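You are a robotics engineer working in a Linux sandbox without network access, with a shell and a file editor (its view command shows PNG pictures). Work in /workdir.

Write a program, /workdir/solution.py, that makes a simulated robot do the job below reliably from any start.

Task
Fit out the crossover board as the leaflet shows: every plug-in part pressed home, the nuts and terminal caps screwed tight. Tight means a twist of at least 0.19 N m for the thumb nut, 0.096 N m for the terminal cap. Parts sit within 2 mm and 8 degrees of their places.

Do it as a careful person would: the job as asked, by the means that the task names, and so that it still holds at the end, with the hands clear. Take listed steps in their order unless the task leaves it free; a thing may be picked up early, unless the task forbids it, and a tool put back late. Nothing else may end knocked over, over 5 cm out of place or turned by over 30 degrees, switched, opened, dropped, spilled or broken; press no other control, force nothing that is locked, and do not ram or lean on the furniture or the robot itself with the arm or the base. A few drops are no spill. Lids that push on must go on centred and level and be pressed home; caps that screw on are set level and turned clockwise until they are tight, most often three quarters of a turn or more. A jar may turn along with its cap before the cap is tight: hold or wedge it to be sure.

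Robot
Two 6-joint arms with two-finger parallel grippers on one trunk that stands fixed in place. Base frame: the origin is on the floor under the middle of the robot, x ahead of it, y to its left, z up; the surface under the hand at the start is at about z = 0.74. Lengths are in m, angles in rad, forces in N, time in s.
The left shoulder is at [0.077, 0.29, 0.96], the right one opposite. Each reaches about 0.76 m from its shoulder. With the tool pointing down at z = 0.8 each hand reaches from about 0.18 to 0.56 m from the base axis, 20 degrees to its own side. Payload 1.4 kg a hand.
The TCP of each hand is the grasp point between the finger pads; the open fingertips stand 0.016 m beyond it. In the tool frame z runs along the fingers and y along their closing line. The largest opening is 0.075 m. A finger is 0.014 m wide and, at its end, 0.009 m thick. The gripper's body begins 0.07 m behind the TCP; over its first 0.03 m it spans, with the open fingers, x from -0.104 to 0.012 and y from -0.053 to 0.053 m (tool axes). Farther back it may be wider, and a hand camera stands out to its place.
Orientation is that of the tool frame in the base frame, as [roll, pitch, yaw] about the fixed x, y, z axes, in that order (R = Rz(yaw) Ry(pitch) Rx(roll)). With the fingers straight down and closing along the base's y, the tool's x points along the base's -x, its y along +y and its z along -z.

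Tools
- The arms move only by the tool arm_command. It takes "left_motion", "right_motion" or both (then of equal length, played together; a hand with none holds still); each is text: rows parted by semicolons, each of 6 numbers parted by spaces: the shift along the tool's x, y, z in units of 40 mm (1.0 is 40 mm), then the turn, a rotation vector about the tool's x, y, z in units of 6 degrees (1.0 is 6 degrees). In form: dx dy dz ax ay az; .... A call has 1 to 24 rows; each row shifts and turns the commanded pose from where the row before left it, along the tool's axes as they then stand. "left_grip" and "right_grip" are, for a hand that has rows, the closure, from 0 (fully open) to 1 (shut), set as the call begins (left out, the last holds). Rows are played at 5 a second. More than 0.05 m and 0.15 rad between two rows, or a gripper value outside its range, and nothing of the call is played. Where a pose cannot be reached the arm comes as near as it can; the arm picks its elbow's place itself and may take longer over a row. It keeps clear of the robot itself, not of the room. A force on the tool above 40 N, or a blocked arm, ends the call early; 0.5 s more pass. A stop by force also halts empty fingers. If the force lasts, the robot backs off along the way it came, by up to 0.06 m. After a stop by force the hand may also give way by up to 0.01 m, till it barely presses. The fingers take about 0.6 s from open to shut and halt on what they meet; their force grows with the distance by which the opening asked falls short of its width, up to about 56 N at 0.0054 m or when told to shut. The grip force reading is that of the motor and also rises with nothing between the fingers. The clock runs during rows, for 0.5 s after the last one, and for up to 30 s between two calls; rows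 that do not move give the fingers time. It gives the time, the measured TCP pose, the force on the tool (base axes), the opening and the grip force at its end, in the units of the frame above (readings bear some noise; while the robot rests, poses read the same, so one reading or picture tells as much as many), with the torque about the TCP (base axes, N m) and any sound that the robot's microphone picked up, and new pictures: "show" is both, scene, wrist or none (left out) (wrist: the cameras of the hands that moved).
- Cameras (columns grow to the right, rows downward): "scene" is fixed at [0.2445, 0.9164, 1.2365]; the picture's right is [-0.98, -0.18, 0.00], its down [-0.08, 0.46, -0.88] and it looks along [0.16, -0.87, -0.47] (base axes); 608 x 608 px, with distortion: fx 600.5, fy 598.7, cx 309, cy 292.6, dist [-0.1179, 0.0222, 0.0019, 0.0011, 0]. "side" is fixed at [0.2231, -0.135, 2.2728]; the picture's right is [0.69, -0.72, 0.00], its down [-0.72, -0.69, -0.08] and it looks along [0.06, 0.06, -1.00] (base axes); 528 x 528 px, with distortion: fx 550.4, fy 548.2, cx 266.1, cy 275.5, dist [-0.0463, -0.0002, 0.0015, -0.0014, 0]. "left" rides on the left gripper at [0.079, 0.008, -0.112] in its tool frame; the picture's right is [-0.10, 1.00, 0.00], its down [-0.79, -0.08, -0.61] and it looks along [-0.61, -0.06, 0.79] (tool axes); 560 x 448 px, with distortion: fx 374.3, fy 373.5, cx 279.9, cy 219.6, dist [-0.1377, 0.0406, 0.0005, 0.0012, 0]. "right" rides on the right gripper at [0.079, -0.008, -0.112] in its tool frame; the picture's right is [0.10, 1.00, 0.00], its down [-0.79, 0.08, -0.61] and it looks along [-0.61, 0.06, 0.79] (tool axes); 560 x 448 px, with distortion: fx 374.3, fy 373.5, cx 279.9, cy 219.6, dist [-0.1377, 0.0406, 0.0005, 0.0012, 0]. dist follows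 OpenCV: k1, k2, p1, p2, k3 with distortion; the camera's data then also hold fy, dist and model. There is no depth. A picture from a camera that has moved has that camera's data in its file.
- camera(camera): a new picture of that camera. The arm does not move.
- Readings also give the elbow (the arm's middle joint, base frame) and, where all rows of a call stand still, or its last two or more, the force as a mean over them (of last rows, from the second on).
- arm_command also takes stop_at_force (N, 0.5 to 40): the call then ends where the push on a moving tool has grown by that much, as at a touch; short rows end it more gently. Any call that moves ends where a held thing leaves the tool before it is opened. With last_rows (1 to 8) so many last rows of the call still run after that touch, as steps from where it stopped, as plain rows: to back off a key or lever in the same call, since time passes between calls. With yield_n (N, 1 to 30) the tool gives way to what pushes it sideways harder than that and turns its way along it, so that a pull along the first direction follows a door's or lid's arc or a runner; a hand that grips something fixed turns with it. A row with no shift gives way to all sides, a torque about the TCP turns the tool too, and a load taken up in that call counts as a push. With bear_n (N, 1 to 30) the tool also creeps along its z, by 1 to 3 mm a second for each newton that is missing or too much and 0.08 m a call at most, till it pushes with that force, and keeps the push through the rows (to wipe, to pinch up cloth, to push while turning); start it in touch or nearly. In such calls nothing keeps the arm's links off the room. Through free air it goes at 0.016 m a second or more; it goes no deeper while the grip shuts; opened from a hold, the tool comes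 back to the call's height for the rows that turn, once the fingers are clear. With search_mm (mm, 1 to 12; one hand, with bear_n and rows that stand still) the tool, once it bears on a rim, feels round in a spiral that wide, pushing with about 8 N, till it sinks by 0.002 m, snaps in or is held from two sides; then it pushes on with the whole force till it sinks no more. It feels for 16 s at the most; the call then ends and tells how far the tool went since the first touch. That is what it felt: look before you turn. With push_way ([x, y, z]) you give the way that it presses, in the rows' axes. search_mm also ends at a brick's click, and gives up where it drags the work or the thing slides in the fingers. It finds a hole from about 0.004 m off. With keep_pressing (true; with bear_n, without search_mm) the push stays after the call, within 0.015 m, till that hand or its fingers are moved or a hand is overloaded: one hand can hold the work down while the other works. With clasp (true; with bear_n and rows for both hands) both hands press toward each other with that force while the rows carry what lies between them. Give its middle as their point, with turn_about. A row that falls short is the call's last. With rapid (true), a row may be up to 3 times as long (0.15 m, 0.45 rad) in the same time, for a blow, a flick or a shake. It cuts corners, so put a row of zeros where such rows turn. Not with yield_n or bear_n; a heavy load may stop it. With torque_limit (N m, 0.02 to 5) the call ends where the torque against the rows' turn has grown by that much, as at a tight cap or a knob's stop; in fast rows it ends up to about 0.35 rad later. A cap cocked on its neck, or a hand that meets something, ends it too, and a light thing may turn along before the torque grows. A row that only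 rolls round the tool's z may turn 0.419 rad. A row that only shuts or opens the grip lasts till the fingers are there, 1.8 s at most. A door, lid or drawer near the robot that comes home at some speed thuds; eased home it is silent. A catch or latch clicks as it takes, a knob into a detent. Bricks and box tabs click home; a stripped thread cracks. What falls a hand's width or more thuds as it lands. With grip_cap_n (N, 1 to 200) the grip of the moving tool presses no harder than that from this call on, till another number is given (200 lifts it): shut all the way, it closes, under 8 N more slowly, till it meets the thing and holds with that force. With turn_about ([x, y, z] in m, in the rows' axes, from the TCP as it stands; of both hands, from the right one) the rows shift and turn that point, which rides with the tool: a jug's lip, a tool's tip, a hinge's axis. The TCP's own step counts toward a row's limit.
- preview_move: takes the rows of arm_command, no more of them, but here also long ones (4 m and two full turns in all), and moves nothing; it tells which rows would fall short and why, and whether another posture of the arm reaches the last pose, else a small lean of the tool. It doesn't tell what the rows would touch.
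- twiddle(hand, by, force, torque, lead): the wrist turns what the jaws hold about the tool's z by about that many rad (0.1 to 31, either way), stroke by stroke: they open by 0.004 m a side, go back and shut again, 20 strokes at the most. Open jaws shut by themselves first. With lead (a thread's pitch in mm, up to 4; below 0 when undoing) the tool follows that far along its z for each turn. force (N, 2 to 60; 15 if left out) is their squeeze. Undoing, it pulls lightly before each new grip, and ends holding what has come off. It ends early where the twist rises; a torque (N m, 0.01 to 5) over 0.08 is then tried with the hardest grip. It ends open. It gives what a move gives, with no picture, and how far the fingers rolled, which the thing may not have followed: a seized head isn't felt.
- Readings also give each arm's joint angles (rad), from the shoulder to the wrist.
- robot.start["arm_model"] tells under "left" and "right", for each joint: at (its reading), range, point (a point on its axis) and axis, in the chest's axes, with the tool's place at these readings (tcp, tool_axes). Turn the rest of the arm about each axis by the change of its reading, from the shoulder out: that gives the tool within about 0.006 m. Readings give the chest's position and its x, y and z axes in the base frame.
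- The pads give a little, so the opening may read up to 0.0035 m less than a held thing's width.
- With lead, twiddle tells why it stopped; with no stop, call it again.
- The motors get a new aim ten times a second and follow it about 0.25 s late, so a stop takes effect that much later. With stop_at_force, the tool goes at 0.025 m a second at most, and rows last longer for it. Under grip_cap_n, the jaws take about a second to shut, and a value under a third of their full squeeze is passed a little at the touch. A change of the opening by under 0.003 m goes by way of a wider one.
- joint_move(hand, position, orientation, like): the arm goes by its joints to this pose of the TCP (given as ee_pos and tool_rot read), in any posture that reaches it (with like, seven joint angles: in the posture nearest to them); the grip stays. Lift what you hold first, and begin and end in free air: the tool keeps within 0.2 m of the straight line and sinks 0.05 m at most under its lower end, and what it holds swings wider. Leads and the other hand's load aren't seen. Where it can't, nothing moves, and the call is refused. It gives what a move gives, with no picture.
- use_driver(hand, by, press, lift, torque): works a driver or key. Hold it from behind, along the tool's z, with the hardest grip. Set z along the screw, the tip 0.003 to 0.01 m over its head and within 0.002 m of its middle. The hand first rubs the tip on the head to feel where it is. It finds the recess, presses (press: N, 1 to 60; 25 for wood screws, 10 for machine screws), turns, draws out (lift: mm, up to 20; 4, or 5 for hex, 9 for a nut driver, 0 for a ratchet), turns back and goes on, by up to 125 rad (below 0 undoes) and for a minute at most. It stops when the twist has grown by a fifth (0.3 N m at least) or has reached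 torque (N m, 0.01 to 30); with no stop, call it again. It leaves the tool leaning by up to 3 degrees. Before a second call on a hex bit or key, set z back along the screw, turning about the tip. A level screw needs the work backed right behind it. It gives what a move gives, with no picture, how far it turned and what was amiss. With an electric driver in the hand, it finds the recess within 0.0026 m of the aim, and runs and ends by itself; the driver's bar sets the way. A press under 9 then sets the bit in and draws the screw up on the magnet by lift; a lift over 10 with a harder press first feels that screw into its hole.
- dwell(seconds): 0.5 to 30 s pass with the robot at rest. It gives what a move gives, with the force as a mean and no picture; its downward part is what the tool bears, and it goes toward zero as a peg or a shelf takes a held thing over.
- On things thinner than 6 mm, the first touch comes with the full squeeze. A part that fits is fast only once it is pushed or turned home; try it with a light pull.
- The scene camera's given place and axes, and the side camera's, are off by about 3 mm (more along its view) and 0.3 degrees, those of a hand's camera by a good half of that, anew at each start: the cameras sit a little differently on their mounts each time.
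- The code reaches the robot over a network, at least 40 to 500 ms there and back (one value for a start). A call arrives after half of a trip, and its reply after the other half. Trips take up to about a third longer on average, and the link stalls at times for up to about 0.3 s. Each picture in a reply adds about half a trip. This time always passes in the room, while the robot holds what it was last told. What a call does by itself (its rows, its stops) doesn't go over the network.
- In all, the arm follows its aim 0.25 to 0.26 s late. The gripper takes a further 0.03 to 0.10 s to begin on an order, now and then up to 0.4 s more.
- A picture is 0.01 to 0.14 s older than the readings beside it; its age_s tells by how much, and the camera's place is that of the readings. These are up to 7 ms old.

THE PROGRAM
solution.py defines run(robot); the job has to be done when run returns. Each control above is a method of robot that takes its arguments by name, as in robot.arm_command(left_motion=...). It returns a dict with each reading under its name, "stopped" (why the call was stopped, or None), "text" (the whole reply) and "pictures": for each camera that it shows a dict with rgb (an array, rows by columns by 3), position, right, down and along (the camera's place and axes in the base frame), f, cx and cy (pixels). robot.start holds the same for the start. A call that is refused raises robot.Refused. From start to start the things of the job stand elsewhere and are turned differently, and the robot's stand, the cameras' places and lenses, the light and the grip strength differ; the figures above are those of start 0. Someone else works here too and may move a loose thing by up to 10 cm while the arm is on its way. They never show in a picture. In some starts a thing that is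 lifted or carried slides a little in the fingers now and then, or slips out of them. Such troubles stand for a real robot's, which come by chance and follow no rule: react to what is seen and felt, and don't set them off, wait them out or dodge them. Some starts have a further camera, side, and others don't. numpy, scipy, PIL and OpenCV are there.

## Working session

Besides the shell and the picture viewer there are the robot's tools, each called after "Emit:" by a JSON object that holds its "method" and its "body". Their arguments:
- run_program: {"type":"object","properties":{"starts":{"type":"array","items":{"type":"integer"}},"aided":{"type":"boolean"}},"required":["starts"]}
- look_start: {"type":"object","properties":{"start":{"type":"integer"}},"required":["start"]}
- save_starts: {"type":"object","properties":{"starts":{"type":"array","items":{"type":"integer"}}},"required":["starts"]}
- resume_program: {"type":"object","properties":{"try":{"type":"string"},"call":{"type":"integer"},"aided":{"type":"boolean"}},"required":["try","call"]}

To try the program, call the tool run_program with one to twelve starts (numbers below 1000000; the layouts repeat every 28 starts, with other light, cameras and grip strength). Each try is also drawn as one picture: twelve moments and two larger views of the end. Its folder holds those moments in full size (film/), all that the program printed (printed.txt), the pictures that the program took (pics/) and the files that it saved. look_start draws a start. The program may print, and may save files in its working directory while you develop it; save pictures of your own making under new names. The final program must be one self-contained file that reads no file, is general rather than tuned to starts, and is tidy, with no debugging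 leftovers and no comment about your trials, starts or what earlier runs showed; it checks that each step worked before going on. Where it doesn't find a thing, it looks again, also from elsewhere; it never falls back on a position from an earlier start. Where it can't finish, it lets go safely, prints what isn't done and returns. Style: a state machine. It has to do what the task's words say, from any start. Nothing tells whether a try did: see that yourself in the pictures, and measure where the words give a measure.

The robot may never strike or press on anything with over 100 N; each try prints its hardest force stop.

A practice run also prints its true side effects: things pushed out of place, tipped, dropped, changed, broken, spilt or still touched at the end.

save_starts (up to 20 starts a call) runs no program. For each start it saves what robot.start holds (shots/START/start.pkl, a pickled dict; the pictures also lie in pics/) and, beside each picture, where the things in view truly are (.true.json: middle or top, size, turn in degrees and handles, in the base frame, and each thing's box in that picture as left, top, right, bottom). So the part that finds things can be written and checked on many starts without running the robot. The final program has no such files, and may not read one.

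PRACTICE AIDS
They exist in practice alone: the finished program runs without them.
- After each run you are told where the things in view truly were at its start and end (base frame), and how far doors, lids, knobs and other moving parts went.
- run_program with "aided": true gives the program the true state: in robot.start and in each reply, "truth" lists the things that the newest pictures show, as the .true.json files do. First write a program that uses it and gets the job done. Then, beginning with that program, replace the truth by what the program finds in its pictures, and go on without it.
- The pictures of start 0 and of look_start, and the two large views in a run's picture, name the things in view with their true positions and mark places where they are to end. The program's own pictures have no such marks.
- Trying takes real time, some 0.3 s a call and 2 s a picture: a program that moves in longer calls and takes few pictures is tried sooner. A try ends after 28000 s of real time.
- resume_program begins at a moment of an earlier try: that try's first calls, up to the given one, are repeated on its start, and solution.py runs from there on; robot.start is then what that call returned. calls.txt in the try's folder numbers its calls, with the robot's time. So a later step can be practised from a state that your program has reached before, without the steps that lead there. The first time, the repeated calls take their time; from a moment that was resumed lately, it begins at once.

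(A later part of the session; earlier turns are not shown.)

```bash
cd /workdir; for s in 151 153 154 155 156 157 162 163; do echo "=== $s"; grep -B6 -A3 '^!!!' runs/040_start$s/log.txt | cut -c1-170 | head -40; done
```

```text
=== 151
    refit #727 0.72 [0.3, -0.5, -1.8, -0.3, 0.0, 0.2]
      hold 0.53   [0.4, -0.2, -0.3, 0.1, 0.0, 0.1] TRUE [0.1, 3.1, -1.9] yaw 1 tilt 52 vs 52
#727 t1823 cpu67 DECIDE 
#727 t1823 cpu67 FIT 
    refit #730 0.79 [0.4, -1.0, -0.0, 2.7, 0.3, 0.1]
      hold 0.57  UNSTEADY [0.0, 0.1, 0.2, 0.3, -0.0, 0.0] TRUE [-1.4, 1.4, -3.8] yaw 0 tilt 1 vs 1
!!! FIT: the tweeter fuse has moved in the fingers
#730 t1829 cpu67 RECOVER 
#731 t1831 cpu67 EXAMINE 
    refit #733 0.75 [-0.1, -0.5, -2.3, -1.0, -0.0, -0.1]
--
#742 t1856 cpu68 DECIDE 
#742 t1856 cpu68 FIT 
    refit #746 0.76 [-0.5, -0.0, 0.4, -0.0, -1.0, 0.0]
      hold 0.71   [-0.2, -0.1, -0.1, -0.0, -0.1, -0.0] TRUE [-0.4, 0.0, 8.8] yaw -1 tilt 178 vs 0
    hover left learned True trim [0.0, 0.1, -0.0, -0.0, 0.0, -0.0] tool z [-0.0, -0.0, -1.0]
    touch #747 aim [0.0, 0.0, 0.0] got [-1.4, 2.6, 0.4] z -0.7 TRUE [-0.2, -0.7, 8.9] yaw -0 tilt 179 vs 1
!!! FIT: the tweeter fuse does not go in
#747 t1868 cpu68 RECOVER 
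#749 t1871 cpu68 EXAMINE 
    refit #751 0.73 [0.6, -0.0, -0.7, -0.1, 0.3, 0.1]
=== 153
    took #383 right [21.0, 21.0] 20.0
    refit #384 0.77 [0.1, -0.3, -0.1, -0.6, -0.3, 0.0]
      hold 0.77   [0.0, -0.2, 0.1, -0.2, -0.1, -0.0] 
#384 t1218 cpu28 DECIDE 
#384 t1218 cpu28 FIT 
    #387 [] stopped in row 8 (right hand): the held thing left the tool; the commanded pose is now the measured one
!!! FIT: a move was stopped in row 8 (right hand): the held thing left the tool; the commanded pose is now the measured one
#387 t1228 cpu29 RECOVER 
#388 t1230 cpu29 SEARCH black terminal cap
    stock 7 [('link p', [-113.0, -19.0], 2.2)]
--
    seen black  True 1 0.72 0.71 [-0.1, 0.0, 0.4] h 0.0 
#501 t1554 cpu47 LOCATE film capacitor
    measure film capacitor 2 True [-125.8, 207.9, -9.4] up [-1.0, -0.0, -0.0] score 1.63  oriented
#506 t1564 cpu48 PICK 
    pick left closing [-0.0, -1.0, -0.0] z [1.0, -0.0, 0.0] at [-11.5, 0.0, -3.0] down -1.0
    refit #507 0.37 [-0.1, 2.0, 1.3, -0.6, -0.0, 0.0]
!!! PICK: the film capacitor is not where it was
#507 t1570 cpu49 RECOVER 
#508 t1572 cpu49 LOCATE film capacitor
    measure film capacitor 2 True [-125.3, 276.6, -8.4] up [-1.0, -0.01, -0.0] score 1.63  oriented
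=== 154
    refit #624 0.76 [-1.0, 0.3, -0.3, -0.1, -0.6, 0.1]
    took #629 right [16.0, 16.0] 14.9
    refit #631 0.68 [-0.1, 0.2, -0.1, -0.1, -0.7, -0.0]
      hold 0.66   [-0.1, 0.1, -0.1, -0.0, -0.1, -0.0] TRUE [-0.7, -0.4, 0.9] yaw 1 tilt 63 vs 63
#631 t1656 cpu66 DECIDE 
#631 t1656 cpu66 FIT 
!!! FIT: the part has slipped out of the fingers
#632 t1661 cpu66 RECOVER 
#633 t1662 cpu66 SEARCH link plug
    #634 [] stopped (right hand): the held thing left the tool; the commanded pose is now the measured one
=== 155
#318 t974 cpu28 LOCATE red terminal cap
      top [31.7, 12.1]
    measure red terminal cap 2 True [128.3, -194.8, -8.4] up [0.01, -0.0, 1.0] score 1.64  oriented
#323 t983 cpu28 PICK 
    pick right closing [0.97, 0.26, 0.0] z [0.02, -0.08, -1.0] at [-0.3, 0.9, 11.9] down -1.0
    refit #324 0.04 [0.3, -0.5, 0.0, 0.0, 0.0, 0.0]
!!! PICK: the red terminal cap is not where it was
#324 t987 cpu30 RECOVER 
#325 t989 cpu30 LOCATE red terminal cap
    measure red terminal cap 2 False [128.3, -194.8, -8.4] up [0.01, -0.0, 1.0] score 1.64  oriented
=== 156
    refit #744 0.78 [0.0, 0.6, -0.5, 1.1, 0.1, 0.0]
      hold 0.72   [0.0, 0.0, -0.0, 0.1, 0.0, -0.0] TRUE [-0.1, -2.5, -1.3] yaw 0 tilt 1 vs 1
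    hover left learned True trim [-1.5, -0.5, -0.2, 0.0, -0.0, 0.2] tool z [-0.01, 0.0, -1.0]
    touch #745 aim [0.0, 0.0, 0.0] got [1.7, 0.1, -0.0] z 9.7 TRUE [-0.5, -1.0, -1.0] yaw 0 tilt 1 vs 0
      press False [0.2, -0.9, -0.2] z 4.6 TRUE [0.1, -1.0, -2.0] yaw 0 tilt 0 vs 0
    touch #748 aim [-0.9, -0.1, 0.2] got [-0.1, -0.5, 0.0] z 5.0 TRUE [-0.2, -0.6, -1.3] yaw -0 tilt 0 vs 0
!!! FIT: the cement resistor does not go in
#748 t1822 cpu53 RECOVER 
#750 t1825 cpu53 EXAMINE 
    refit #752 0.83 [0.0, 0.6, -0.5, 1.0, 0.1, -0.0]
=== 157
    refit #190 0.76 [-0.0, -0.4, 0.4, 0.1, -0.0, 0.0]
      hold 0.76   [-0.0, -0.3, 0.5, 0.0, -0.0, 0.0] TRUE [-0.2, 1.9, 0.2] yaw 48 tilt 0 vs 1
#190 t563 cpu20 DECIDE 
#190 t563 cpu20 FIT 
    refit #193 0.78 [-0.1, 0.4, -2.1, -2.1, -0.0, 0.0]
      hold 0.41 MOVED UNSTEADY [-0.1, 0.4, -2.1, -2.1, -0.0, 0.0] TRUE [0.4, 1.2, -0.1] yaw 46 tilt 1 vs 2
!!! FIT: the thumb nut has moved in the fingers
#193 t573 cpu20 RECOVER 
#194 t574 cpu20 EXAMINE 
    short #195 right 7.9 [6.0, -14.0, 1.0, -9.0, 1.0, 12.0]
--
      hold 0.77   [0.0, -0.2, 0.4, 0.3, -0.0, -0.0] TRUE [1.5, 0.4, 0.4] yaw 12 tilt 75 vs 75
    examined [0.1, -0.3, -0.0, 1.7, -0.0, -0.0]
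#196 t580 cpu20 DECIDE 
#196 t580 cpu20 FIT 
    refit #198 0.75 [-0.2, 0.4, -2.4, 0.2, -0.0, -0.0]
      hold 0.36 MOVED UNSTEADY [-0.2, 0.4, -2.4, 0.2, -0.0, -0.0] TRUE [0.5, 2.3, -0.8] yaw 45 tilt 0 vs 0
!!! FIT: the thumb nut has moved in the fingers
#198 t587 cpu20 RECOVER 
#199 t589 cpu20 EXAMINE 
    refit #202 0.82 [-0.0, -0.5, -0.3, 1.0, -0.0, -0.0]
--
    seen can ca True 1 0.83 0.52 [0.2, -0.1, -0.3] h 0.0 TRUE [0.0, 0.4, 0.3] yaw -0 tilt 0 vs 0
#589 t1754 cpu43 LOCATE link plug
    measure link plug 2 True [-107.6, 265.4, -11.9] up [0.0, -1.0, -0.0] score 1.49  
#593 t1763 cpu43 PICK 
    pick left closing [1.0, 0.0, 0.0] z [0.0, 0.98, -0.19] at [0.0, -14.7, -3.3] down -0.98
    refit #594 0.6 [0.7, -0.0, -0.1, -0.0, 1.5, -0.1]
!!! PICK: the fingers have missed the link plug
#599 t1777 cpu44 RECOVER 
#602 t1782 cpu44 LOCATE link plug
    measure link plug 2 True [-107.4, 266.0, -10.2] up [-1.0, 0.0, -0.0] score 1.73  oriented
=== 162
    measure cement resistor 3 True [-13.1, 424.8, -8.8] up [-0.99, 0.03, -0.1] score 1.28  oriented
#667 t1640 cpu63 PICK 
    pick left closing [0.0, 1.0, 0.0] z [0.7, -0.0, 0.72] at [-15.1, 0.0, 1.6] down -0.77
    refit #669 0.61 [1.6, 1.3, -4.3, -0.4, 0.1, -0.1]
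    settle #677 [5.4, -5.3, -4.4]
    settle #682 [5.2, -5.0, -4.5]
!!! PICK: the fingers have met something
#682 t1666 cpu64 RECOVER 
#684 t1670 cpu64 LOCATE cement resistor
    measure cement resistor 2 True [-12.5, 426.0, -10.3] up [-1.0, -0.0, 0.0] score 1.04  oriented
=== 163
#597 t1531 cpu60 PICK 
    pick left closing [-0.0, -1.0, -0.0] z [1.0, -0.0, -0.0] at [-15.9, 0.0, -3.0] down -1.0
    refit #598 0.79 [0.1, -0.0, 0.3, 0.2, 0.0, -0.0]
    settle #602 [1.6, 0.7, -1.5]
    settle #607 [1.3, 0.4, -10.4]
    settle #612 [1.4, 0.2, -10.4]
!!! PICK: the fingers have met something
#612 t1552 cpu62 RECOVER 
#614 t1556 cpu62 LOCATE link plug
    measure link plug 2 True [-9.8, 335.0, -9.6] up [-1.0, 0.0, -0.0] score 1.64  oriented
```

```bash
cd /workdir; cp -r src /tmp/src_040; python dev/build.py; sed -n 1,560p solution.py
```

```text
2966 lines
"""Fits out the crossover board as its leaflet shows.

The hand cameras find the board by its print, and each further sight of it corrects the arms' own readings. The loose
parts are found by colour and outline. For each place in the leaflet's order, a part is measured from close by, taken
up, passed between the hands until one holds it pins down, and pressed home or screwed tight; each step is checked by
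sight, sound or touch. The state machine is the class Job at the end. Lengths are in mm, angles in rad.
"""
import heapq
import re
from collections import Counter
from contextlib import suppress
from dataclasses import dataclass
from enum import Enum, auto
from functools import lru_cache, partial
from itertools import islice, product, repeat

import cv2
import numpy as np
from scipy.spatial.transform import Rotation

DEG = np.pi / 180
EX, EY, EZ = np.eye(3)


# ---------------------------------------------------------------- geometry
# Lengths are in mm. Poses are 4 x 4 matrices and may be stacked.

def turn(axis, angle):
    """Rotation about the x (0), y (1) or z (2) axis."""
    angle = np.asarray(angle, float)
    i, j = (axis + 1) % 3, (axis + 2) % 3
    T = np.zeros(angle.shape + (4, 4))
    T[..., axis, axis] = T[..., 3, 3] = 1
    T[..., i, i] = T[..., j, j] = np.cos(angle)
    T[..., j, i] = np.sin(angle)
    T[..., i, j] = -T[..., j, i]
    return T


def shift(v):
    v = np.asarray(v, float)
    T = np.zeros(v.shape[:-1] + (4, 4)) + np.eye(4)
    T[..., :3, 3] = v
    return T


def twist(v):
    """Pose from a shift (first three) and a rotation vector (last three)."""
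    v = np.asarray(v, float)
    T = shift(v[..., :3])
    T[..., :3, :3] = Rotation.from_rotvec(v[..., 3:].reshape(-1, 3)).as_matrix().reshape(v.shape[:-1] + (3, 3))
    return T


def untwist(T):
    turns = Rotation.from_matrix(T[..., :3, :3].reshape(-1, 3, 3)).as_rotvec()
    return np.concatenate([T[..., :3, 3], turns.reshape(T.shape[:-2] + (3,))], -1)


def inv(T):
    out = np.zeros_like(T)
    out[..., :3, :3] = np.swapaxes(T[..., :3, :3], -1, -2)
    out[..., :3, 3] = -np.einsum('...ji,...j->...i', T[..., :3, :3], T[..., :3, 3])
    out[..., 3, 3] = 1
    return out


def apply(T, points):
    return points @ np.swapaxes(T[..., :3, :3], -1, -2) + (T[..., None, :3, 3] if T.ndim > 2 else T[:3, 3])


def frame(x, z, origin):
    """Pose with the given z axis, and its x axis as near to x as can be."""
    z = unit(z)
    y = unit(np.cross(z, x))
    T = shift(origin)
    T[:3, :3] = np.stack([np.cross(y, z), y, z], -1)
    return T


def unit(v):
    v = np.asarray(v, float)
    return v / (norm(v)[..., None] + 1e-12)


def norm(v):
    return np.sqrt(np.sum(np.square(v), -1))


def wrap(angle, period=2 * np.pi):
    return (angle + period / 2) % period - period / 2


def downward(point, yaw=0.0, tilt=0.0):
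    """Tool pose that points down, tilted by tilt towards the heading yaw."""
    return shift(point) @ turn(2, yaw) @ turn(1, np.pi - np.asarray(tilt))


# -------------------------------------------------------------- kinematics
# Joint angles: base, shoulder, elbow, wrist pitch, wrist yaw, roll; alike for both arms.

SHOULDER, UPPER_ARM, FOREARM, FOREARM_BEND, WRIST = 20.0, 264.0, 252.2, 0.2402, 74.0
HAND = np.array([44.0, 0.0, 166.3])
JOINT_LOW = np.array([-2.5, -1.53, 0.36, -1.53, -1.53, -2.05])
JOINT_HIGH = np.array([2.5, 2.05, 3.05, 1.53, 1.53, 2.05])


def arm_points(q):
    """Shoulder, elbow, wrist pitch joint and wrist centre, from the arm's base."""
    pitch = np.stack([q[..., 1], q[..., 1] + q[..., 2] - FOREARM_BEND, q[..., 1:4].sum(-1)], -1)
    links = np.array([UPPER_ARM, FOREARM, WRIST])
    zero = np.zeros(q.shape[:-1] + (1,))
    out = SHOULDER + np.concatenate([zero, np.cumsum(links * np.sin(pitch), -1)], -1)
    up = np.concatenate([zero, np.cumsum(links * np.cos(pitch), -1)], -1)
    return np.stack([out * np.cos(q[..., :1]), out * np.sin(q[..., :1]), up], -1)


def forward(q):
    T = turn(2, q[..., 0]) @ turn(1, q[..., 1:4].sum(-1)) @ turn(0, q[..., 4]) @ turn(2, q[..., 5])
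    T[..., :3, 3] = arm_points(q)[..., 3, :] + T[..., :3, :3] @ HAND
    return T


def inverse(T):
    """Joint angles for a tool pose; beyond reach the elbow's angle falls below its range."""
    centre = T[..., :3, 3] - T[..., :3, :3] @ HAND
    heading = np.arctan2(centre[..., 1], centre[..., 0])
    M = turn(2, -heading) @ T
    pitch = np.arctan2(M[..., 0, 2], M[..., 2, 2]) % (2 * np.pi)
    out = np.hypot(centre[..., 0], centre[..., 1]) - SHOULDER - WRIST * np.sin(pitch)
    up = centre[..., 2] - WRIST * np.cos(pitch)
    cosine = (out ** 2 + up ** 2 - UPPER_ARM ** 2 - FOREARM ** 2) / (2 * UPPER_ARM * FOREARM)
    bend = np.arccos(np.clip(cosine, -1, 1))
    shoulder = np.arctan2(out, up) - np.arctan2(FOREARM * np.sin(bend), UPPER_ARM + FOREARM * np.cos(bend))
    elbow = bend + FOREARM_BEND
    return np.stack([heading, shoulder, elbow - np.maximum(cosine - 1, 0), pitch - shoulder - elbow,
                     -np.arcsin(np.clip(M[..., 1, 2], -1, 1)), np.arctan2(M[..., 1, 0], M[..., 1, 1])], -1)


def joint_room(q):
    """Distance of the nearest joint from the end of its range."""
    return np.minimum(q - JOINT_LOW, JOINT_HIGH - q).min(-1)


def weight_torques(q):
    """Rough torques (N m) of the arm's own weight."""
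    pitch = q[..., 1:4].sum(-1)
    wrist = (0.82 + 0.47 * np.cos(q[..., 4])) * np.sin(pitch)
    elbow = wrist + 4.6 * np.sin(q[..., 1] + q[..., 2] - FOREARM_BEND)
    shoulder = elbow + 7.8 * np.sin(q[..., 1])
    return np.stack([0 * wrist, shoulder, elbow, wrist, 0.47 * np.sin(q[..., 4]) * np.cos(pitch), 0 * wrist], -1)


# ------------------------------------------------------------------ the kit
# Board frame: origin in the middle of the printed face, x towards the coils, y towards the rails.

TABLE = -16.0
TABLE_FRONT = -150.0
SOCKET_TOP = 9.0
PIN_LENGTH = 8.0


@dataclass(frozen=True)
class Kind:
    """A sort of part. Its frame lies in the middle of the body: z up when fitted, y along the pins' row.

    Pitch is the distance between its pins; a screwed part goes down by lead in a turn, and by thread in all."""
    name: str
    size: tuple
    colour: str
    pitch: float = 0.0
    round: bool = False
    torque: float = 0.0
    lead: float = 0.0
    thread: float = 0.0
    hub: float = 0.0
    weight: float = 0.0

    @property
    def half(self):
        return np.array(self.size) / 2

    @property
    def bevel(self):
        return 0.9 if self.pitch or self.torque else 0.3

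    @property
    def flank(self):
        """From which height to which the part has its full width."""
        return self.hub - self.half[2], self.half[2]


LARGE_COIL = Kind('large coil', (56, 56, 26), 'black', round=True, weight=2.1)
MEDIUM_COIL = Kind('medium coil', (44, 44, 22), 'white', round=True, weight=1.3)
SMALL_COIL = Kind('small coil', (34, 34, 18), 'green', round=True, weight=0.7)
NUT = Kind('thumb nut', (26, 26, 13), 'brass', round=True, torque=0.19, lead=0.8, thread=5, hub=4)
RED_CAP = Kind('red terminal cap', (21, 21, 20), 'red', round=True, torque=0.096, lead=1.1, thread=3.3)
BLACK_CAP = Kind('black terminal cap', (21, 21, 20), 'black', round=True, torque=0.096, lead=1.1, thread=3.3)
FILM = Kind('film capacitor', (16, 31, 25), 'red', 22.5)
BOX = Kind('box capacitor', (13, 26, 20), 'yellow', 15)
CAN = Kind('can capacitor', (22, 22, 32), 'blue', 10, round=True)
LINK = Kind('link plug', (12, 16, 22), 'purple', 8)
CEMENT = Kind('cement resistor', (12, 26, 26), 'white', 18)
POWER = Kind('power resistor', (12, 20, 30), 'green', 12.5)
FUSE = Kind('tweeter fuse', (10, 29, 20), 'orange', 20)
LOAD = Kind('load plug', (18, 36, 22), 'grey', 26)
COILS = (LARGE_COIL, MEDIUM_COIL, SMALL_COIL)

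# The edges of turned parts: radius, height, and the slopes of the normals on both sides of the edge.
CAP_RINGS = [(10.9, -10, -90, 0), (11, 3, 0, 0), (10.4, 8.1, 0, 45), (9, 10, 45, 90), (3.4, 10, 90, 90), (2, 10, 90, 90),
             (2.3, -10, -90, -90)]
RINGS = {CAN: [(9.6, -16, -90, -45), (11, -14.6, -45, 0), (11, 14.6, 0, 45), (8.5, 16.1, 90, 90)],
         NUT: [(13, -2.5, -90, 0), (13, 6.5, 0, 90), (3.2, 6.5, 90, 90), (7.7, -6.5, -90, -55), (4.2, -6.5, -90, -90)],
         RED_CAP: CAP_RINGS, BLACK_CAP: CAP_RINGS}


@dataclass(frozen=True)
class Place:
    """Where a part belongs: on a seat at (x, y, z), with the top of its stud or socket at mouth."""
    kind: Kind
    x: float
    y: float
    z: float = SOCKET_TOP
    mouth: float = SOCKET_TOP

    @property
    def pose(self):
        return shift([self.x, self.y, self.z + self.kind.half[2]])

    @property
    def lift(self):
        """How far above its seat the part rests when it misses its stud or socket."""
        return self.mouth - self.z + PIN_LENGTH * bool(self.kind.pitch)


LEAFLET_STEPS = [
    [Place(LARGE_COIL, 55, 105, 0, 36), Place(MEDIUM_COIL, 55, 20, 0, 32), Place(SMALL_COIL, 55, -55, 0, 28)],
    [Place(NUT, 55, 105, 26, 36), Place(NUT, 55, 20, 22, 32), Place(NUT, 55, -55, 18, 28),
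     Place(RED_CAP, 62, -124, 12, 21), Place(BLACK_CAP, 4, -124, 12, 21)],
    [Place(FILM, -10, 115), Place(FILM, -10, 15)],
    [Place(BOX, -10, 65), Place(CAN, -10, -35), Place(LINK, -10, -78)],
    [Place(CEMENT, -62, 115), Place(POWER, -62, 65), Place(CEMENT, -62, 15)],
    [Place(FUSE, -62, -40), Place(LOAD, -62, -105)],
]
PLACES = [place for step in LEAFLET_STEPS for place in step]
KINDS = list(dict.fromkeys(place.kind for place in PLACES))
SOCKETS = [place for place in PLACES if place.kind.pitch]
RAIL_X, RAIL_Y, RAIL_WIDTH = (40.0, -50.0), (185.0, 435.0), 32.0


class Solid:
    """A box, or a cylinder about its z axis."""

    def __init__(self, pose, half, round=False):
        self.pose, self.half, self.round = pose, np.array(half, float), round
        self.centre, self.extent = pose[:3, 3], np.abs(pose[:3, :3]) @ self.half

    def distance(self, points):
        p = np.abs((points - self.pose[:3, 3]) @ self.pose[:3, :3])
        if self.round:
            d = np.stack([np.hypot(p[..., 0], p[..., 1]) - self.half[0], p[..., 2] - self.half[2]], -1)
        else:
            d = p - self.half
        return norm(np.maximum(d, 0)) + np.minimum(d.max(-1), 0)

    def hides(self, eye, points, margin=0.0):
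        """Whether the lines of sight from the eye to the points pass through the solid."""
        start = (eye - self.pose[:3, 3]) @ self.pose[:3, :3]
        way = (points - eye) @ self.pose[:3, :3] + 1e-9
        half = self.half + margin
        a, b = (-half - start) / way, (half - start) / way
        near, far = np.minimum(a, b).max(-1), np.maximum(a, b).min(-1)
        if self.round:
            square = np.sum(way[..., :2] ** 2, -1)
            middle = -(way[..., :2] @ start[:2]) / square
            spread = middle ** 2 - (start[:2] @ start[:2] - half[0] ** 2) / square
            root = np.sqrt(np.maximum(spread, 0))
            near, far = np.maximum(near, middle - root), np.minimum(far, middle + root)
        return (near < far) & (near < 1) & (far > 0)


def block(x, y, z, round=False):
    low, high = np.transpose([x, y, z]).astype(float)
    return Solid(shift((low + high) / 2), (high - low) / 2, round)


def post(x, y, radius, top):
    return block((x - radius, x + radius), (y - radius, y + radius), (0, top), True)


BOARD = [block((-103, 103), (-158, 158), (TABLE, -4)), block((-95, 95), (-150, 150), (TABLE, 0))]
RAILS = [block((x - RAIL_WIDTH / 2, x + RAIL_WIDTH / 2), RAIL_Y, (TABLE, 0)) for x in RAIL_X]
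FITTINGS = ([block((s.x - 5, s.x + 5), (s.y - s.kind.pitch / 2 - 4, s.y + s.kind.pitch / 2 + 4), (0, SOCKET_TOP))
             for s in SOCKETS]
            + [post(p.x, p.y, 2.5, p.mouth) for p in PLACES if p.kind.torque]
            + [post(p.x, p.y, 11, p.z) for p in PLACES if p.kind in (RED_CAP, BLACK_CAP)])


# ----------------------------------------------------------------- pictures

class View:
    """A picture, with its camera's pose in the board frame, a mask of what the gripper leaves free,
    and the things that may stand in the way."""

    def __init__(self, picture, pose):
        self.rgb = np.ascontiguousarray(picture['rgb'])
        self.pose = pose
        self.focal = np.array([picture['f'], picture.get('fy', picture['f'])])
        self.centre = np.array([picture['cx'], picture['cy']])
        self.dist = np.array(picture.get('dist', np.zeros(5)), float)
        self.free = np.ones(self.rgb.shape[:2], np.uint8)
        self.hands, self.gains = [], np.ones(3, np.float32)

    @property
    @lru_cache(5)
    def light(self):
        return np.log(self.rgb.astype(np.float32) + 25)

    @property
    @lru_cache(5)
    def colours(self):
        """The picture without its camera's colour cast; what is overexposed stays white."""
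        colours = self.rgb * self.gains
        colours[colours.min(-1) > 254] = 255 * self.gains.mean()
        return colours

    def balance(self, mask):
        """Find the colour cast, from a mask of something dark grey."""
        pixels = self.rgb[::3, ::3][mask[::3, ::3]].astype(np.float32) + 1
        grey = pixels[pixels.sum(1) <= np.percentile(pixels.sum(1), 75)].mean(0)
        self.gains = grey.max() / grey

    @property
    def eye(self):
        return self.pose[:3, 3]

    def pixels(self, local):
        """Pixels of points in the camera's frame; points behind or far beside it land outside the picture."""
        depth = np.maximum(local[..., 2], 1e-3)
        x, y = local[..., 0] / depth, local[..., 1] / depth
        r2 = x * x + y * y
        k1, k2, p1, p2 = self.dist[:4]
        gain = 1 + np.minimum(r2, 1.5) * (k1 + k2 * np.minimum(r2, 1.5))
        uv = np.stack([x * gain + 2 * p1 * x * y + p2 * (r2 + 2 * x * x),
                       y * gain + 2 * p2 * x * y + p1 * (r2 + 2 * y * y)], -1)
        return np.where(r2[..., None] < 4, uv * self.focal + self.centre, -999.0)

    def project(self, points):
        return self.pixels((points - self.eye) @ self.pose[:3, :3])

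    def rays(self, uv):
        uv = np.asarray(uv, float)
        K = np.array([[self.focal[0], 0, self.centre[0]], [0, self.focal[1], self.centre[1]], [0, 0, 1]])
        flat = cv2.undistortPoints(uv.reshape(-1, 1, 2), K, self.dist).reshape(uv.shape)
        return unit(np.concatenate([flat, np.ones(uv.shape[:-1] + (1,))], -1)) @ self.pose[:3, :3].T

    def sees(self, uv):
        return sample(self.free, uv, cv2.INTER_NEAREST) > 0

    def in_sight(self, points, solids=()):
        """Whether the points lie in the picture, hidden neither by a hand nor by one of the solids."""
        uv = self.project(points)
        seen = np.all((uv > 4) & (uv < np.array(self.rgb.shape[1::-1]) - 5), -1)
        for thing in self.hands + list(solids):
            seen[seen] = ~thing.hides(self.eye, points[seen], 0.3)
        return seen

    def cover(self, balls):
        """Mask out what the balls (rows of x, y, z and radius) may hide."""
        local = (balls[:, :3] - self.eye) @ self.pose[:3, :3]
        for (u, v), depth, radius in zip(self.pixels(local), local[:, 2], balls[:, 3] + 10):
            if u > -900 and depth > radius:
                cv2.circle(self.free, (int(u), int(v)), int(self.focal[0] * radius / depth), 0, -1)

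    def scale(self, point):
        """Pixels per mm at a point."""
        return self.focal[0] / norm(point - self.eye)


def sample(image, uv, how=cv2.INTER_LINEAR):
    flat = uv.reshape(-1, 2).astype(np.float32)
    rows = np.zeros((len(flat) // 512 + 1) * 512 * 2, np.float32).reshape(-1, 2)
    rows[:len(flat)] = flat
    out = cv2.remap(image, rows.reshape(-1, 512, 2), None, how)
    return out.reshape((-1,) + image.shape[2:])[:len(flat)].reshape(uv.shape[:-1] + image.shape[2:])


def camera_pose(picture):
    return frame(picture['right'], picture['along'], 1000 * np.asarray(picture['position']))


def stroke(a, b, count=6):
    return np.linspace(a, b, count)


def arcs(centre, radius, pieces, count=6):
    angles = 2 * np.pi * (np.arange(pieces)[:, None] + np.linspace(0.08, 0.92, count)) / pieces
    return list(np.asarray(centre) + radius * np.stack([np.cos(angles), np.sin(angles), 0 * angles], -1))


def normals(uv):
    """Unit normals to strokes of pixels."""
    along = unit(np.gradient(uv, axis=-2))
    return np.stack([along[..., 1], -along[..., 0]], -1)


def profiles(image, uv, across, weights, offsets):
    """The picture across each stroke, averaged along the stroke."""
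    values = sample(image, uv[:, :, None] + across[:, :, None] * offsets[:, None])
    weights = (weights / (weights.sum(1, keepdims=True) + 1e-9)).astype(np.float32)
    return np.einsum('nk,nk...->n...', weights, values)


def peaks(response, offsets, preference):
    """Offset and height of the best peak of each row."""
    inner = response[:, 1:-1]
    is_peak = (inner >= response[:, :-2]) & (inner > response[:, 2:])
    best = np.argmax(np.where(is_peak, inner * preference[1:-1], -1), 1)
    rows = np.arange(len(response))
    left, top, right = (response[rows, best + k] for k in range(3))
    fraction = np.clip(0.5 * (left - right) / np.minimum(left - 2 * top + right, -1e-9), -0.5, 0.5)
    return offsets[best + 1] + fraction * (offsets[1] - offsets[0]), top * is_peak[rows, best]


# --------------------------------------------------------- finding the board

def board_marks():
    """Strokes along the board's white print, and along the brass rings of its sockets."""
    lines, rings = [], []
    for place in PLACES:
        x, y, (half_x, half_y, _) = place.x, place.y, place.kind.half + 1.8
        if place.kind.pitch:
            for side in (-1, 1):
                lines.append(stroke([x - half_x + 1.5, y + side * half_y, 0], [x + half_x - 1.5, y + side * half_y, 0]))
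                for end in (-1, 1):
                    lines.append(stroke([x + side * half_x, y + end, 0], [x + side * half_x, y + end * (half_y - 1.5), 0]))
                rings += arcs([x, y + side * place.kind.pitch / 2, SOCKET_TOP], 2.6, 4)
        elif place.z == 0:
            lines += arcs([x, y, 0], half_x - 0.6, 12)
    return np.array(lines), np.array(rings)


PRINT_LINES, BRASS_RINGS = board_marks()


def match_marks(view, solids, radius):
    """Offsets of the board's marks from where the view's pose puts them."""
    offsets = np.arange(-radius - 2.5, radius + 2.6, 0.5)
    found = []
    for marks, channel, least in ((PRINT_LINES, 2, 0.07), (BRASS_RINGS, 0, 0.1)):
        uv = view.project(marks)
        across = normals(uv)
        seen = view.sees(uv + radius * across) & view.sees(uv - radius * across)
        if marks is BRASS_RINGS:
            seen &= (radius < 3) & (norm(uv[:, 0] - uv[:, -1]) > 5)[:, None]
        keep = seen.sum(1) >= 4
        marks, uv, across, seen = marks[keep], uv[keep], across[keep], seen[keep]
        for solid in solids:
            seen &= ~solid.hides(view.eye, marks + [0, 0, 0.6], 0.5)
        keep = seen.sum(1) >= 4
        marks, uv, across, seen = marks[keep], uv[keep], across[keep], seen[keep]
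        if not len(marks):
            continue
        p = profiles(view.light[..., channel], uv, across, seen, offsets)
        ridge = p[:, 4:-4] - 0.5 * (p[:, :-8] + p[:, 8:])
        ridge *= (p[:, 4:-4] > p[:, :-8]) & (p[:, 4:-4] > p[:, 8:])
        offset, height = peaks(ridge, offsets[4:-4], 1 / (1 + (offsets[4:-4] / radius) ** 2))
        middle = np.round((seen * np.arange(6)).sum(1) / seen.sum(1)).astype(int)
        rows = np.arange(len(marks))
        target = (uv[rows, middle] * across[rows, middle]).sum(-1) + offset
        found.append((marks[rows, middle], across[rows, middle], target, height > least))
    if not found:
        return None
    return [np.concatenate(column) for column in zip(*found)]


def track_board(view, solids, spread):
    """Refine the view's pose on the board's marks, from within spread mm.

    Returns the pose, its information matrix (for a twist in the camera's frame), and how many marks fit of how many; or None."""
    first = view.pose
    pivot = shift([0, 0, 150])
    prior = np.diag(1 / np.array([spread] * 3 + [spread / 200] * 3) ** 2)
    steps = np.vstack([np.zeros(6), np.diag([0.1] * 3 + [0.001] * 3)])
    state, result = np.zeros(6), None
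    radii = [r for r in (12, 8, 5) if r <= 2.5 * spread + 2] + [3, 2]
    for radius in radii:
        matches = match_marks(view, solids, radius)
        if matches is None or matches[3].sum() < 10:
            result = None
            break
        points, across, target = (column[matches[3]] for column in matches[:3])
        for width in np.geomspace(radius / 2, max(radius / 8, 0.4), 4):
            poses = first @ pivot @ twist(state + steps) @ inv(pivot)
            error = (view.pixels(apply(inv(poses), points)) * across).sum(-1) - target
            J = (error[1:] - error[0]).T / steps[1:].diagonal()
            weight = 1 / (1 + (error[0] / width) ** 2) ** 2 / 0.4 ** 2
            information = J.T @ (J * weight[:, None])
            state = state - np.linalg.solve(information + prior, J.T @ (weight * error[0]) + prior @ state)
        view.pose = first @ pivot @ twist(state) @ inv(pivot)
        good = np.sum(np.abs(error[0]) < 0.7)
        result = (view.pose, information, good, len(matches[3])) if good >= max(10, 0.45 * len(matches[3])) else None
    view.pose = first
    return result


def board_sketch(step):
    """A top view of the board and its rails: how brown they are, and their dark and white details."""
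    x, y = np.meshgrid(np.arange(-125, 125, step), np.arange(-180, 280, step), indexing='ij')
    grid = np.stack([x, y, np.full(x.shape, -5.0)], -1)
    brown = np.any([solid.distance(grid) < 0 for solid in BOARD + RAILS], 0).astype(np.float32)
    detail = -np.any([solid.distance(grid + [0, 0, 9]) < 0.5 for solid in FITTINGS], 0).astype(np.float32)
    cells = np.round((PRINT_LINES.reshape(-1, 3)[:, :2] - grid[0, 0, :2]) / step).astype(int)
    detail[cells[:, 0], cells[:, 1]] += 0.4
    return np.dstack([brown, detail]), grid[0, 0, :2]


def search_board(view, area, tilts=(0.0,), yaws=np.arange(-12, 13, 3) * DEG):
    """Guesses, best first, at the camera's true pose, with the board's middle within area of where it is expected."""
    step = 3.0
    sketch, corner = board_sketch(step)
    x, y = np.meshgrid(np.arange(corner[0] - area, 125 + area, step), np.arange(corner[1] - area, 280 + area, step),
                       indexing='ij')
    grid = np.stack([x, y, 0 * x], -1)
    sketch = cv2.GaussianBlur(sketch, (0, 0), 1.0)
    light = np.log(view.colours + 15)
    pivot = tuple(-corner[::-1] / step)
    guesses = []
    for tilt in tilts:
        pose = view.pose @ turn(0, tilt)
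        uv = view.pixels(apply(inv(pose), grid))
        seen = view.sees(uv).astype(np.float32)
        top = sample(light, uv)
        brown = np.clip(top[..., 0] - top[..., 2] - 0.1, 0, 0.4) / 0.4
        brown = cv2.GaussianBlur((brown - 0.4) * seen, (0, 0), 1.0)
        grey = top.mean(-1)
        surround = cv2.GaussianBlur(grey * seen, (0, 0), 4) / (cv2.GaussianBlur(seen, (0, 0), 4) + 1e-3)
        detail = cv2.GaussianBlur(np.clip(grey - surround, -0.5, 0.5) * seen, (0, 0), 0.7)
        for yaw in yaws:
            turned = cv2.warpAffine(sketch, cv2.getRotationMatrix2D(pivot, yaw / DEG, 1), sketch.shape[1::-1])
            score = cv2.matchTemplate(np.dstack([brown, detail]), (turned - np.float32([0.5, 0])) * np.float32([1, 25]),
                                      cv2.TM_CCORR)
            i, j = np.unravel_index(np.argmax(score), score.shape)
            board = shift([i * step - area, j * step - area, 0]) @ turn(2, yaw)
            guesses.append((score[i, j], inv(board) @ pose))
    return [pose for _, pose in sorted(guesses, key=lambda guess: -guess[0])]


# ------------------------------------------------------- finding the leaflet
# Leaflet frame: origin in the middle of its lower edge, y along that edge, z up the sheet, x into it.

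LEAFLET_SLANT = 29.5 * DEG
LEAFLET_PANELS = [(140, 225, 55, 30, 2), (3, 212, 43, 23, 1), (-135, 212, 43, 23, 1),
                  (139, 127, 46, 25, 1), (0, 127, 46, 25, 1), (-160, 128, 45, 26, 1),
                  (153, 42, 52, 28, 1), (-2, 45, 56, 31, 2), (-142, 43, 54, 34, 2)]


def leaflet_probes():
    """Pairs of points on a picture of the leaflet and on the white paper beside it, with their weights."""
    pairs, weights = [], []
```

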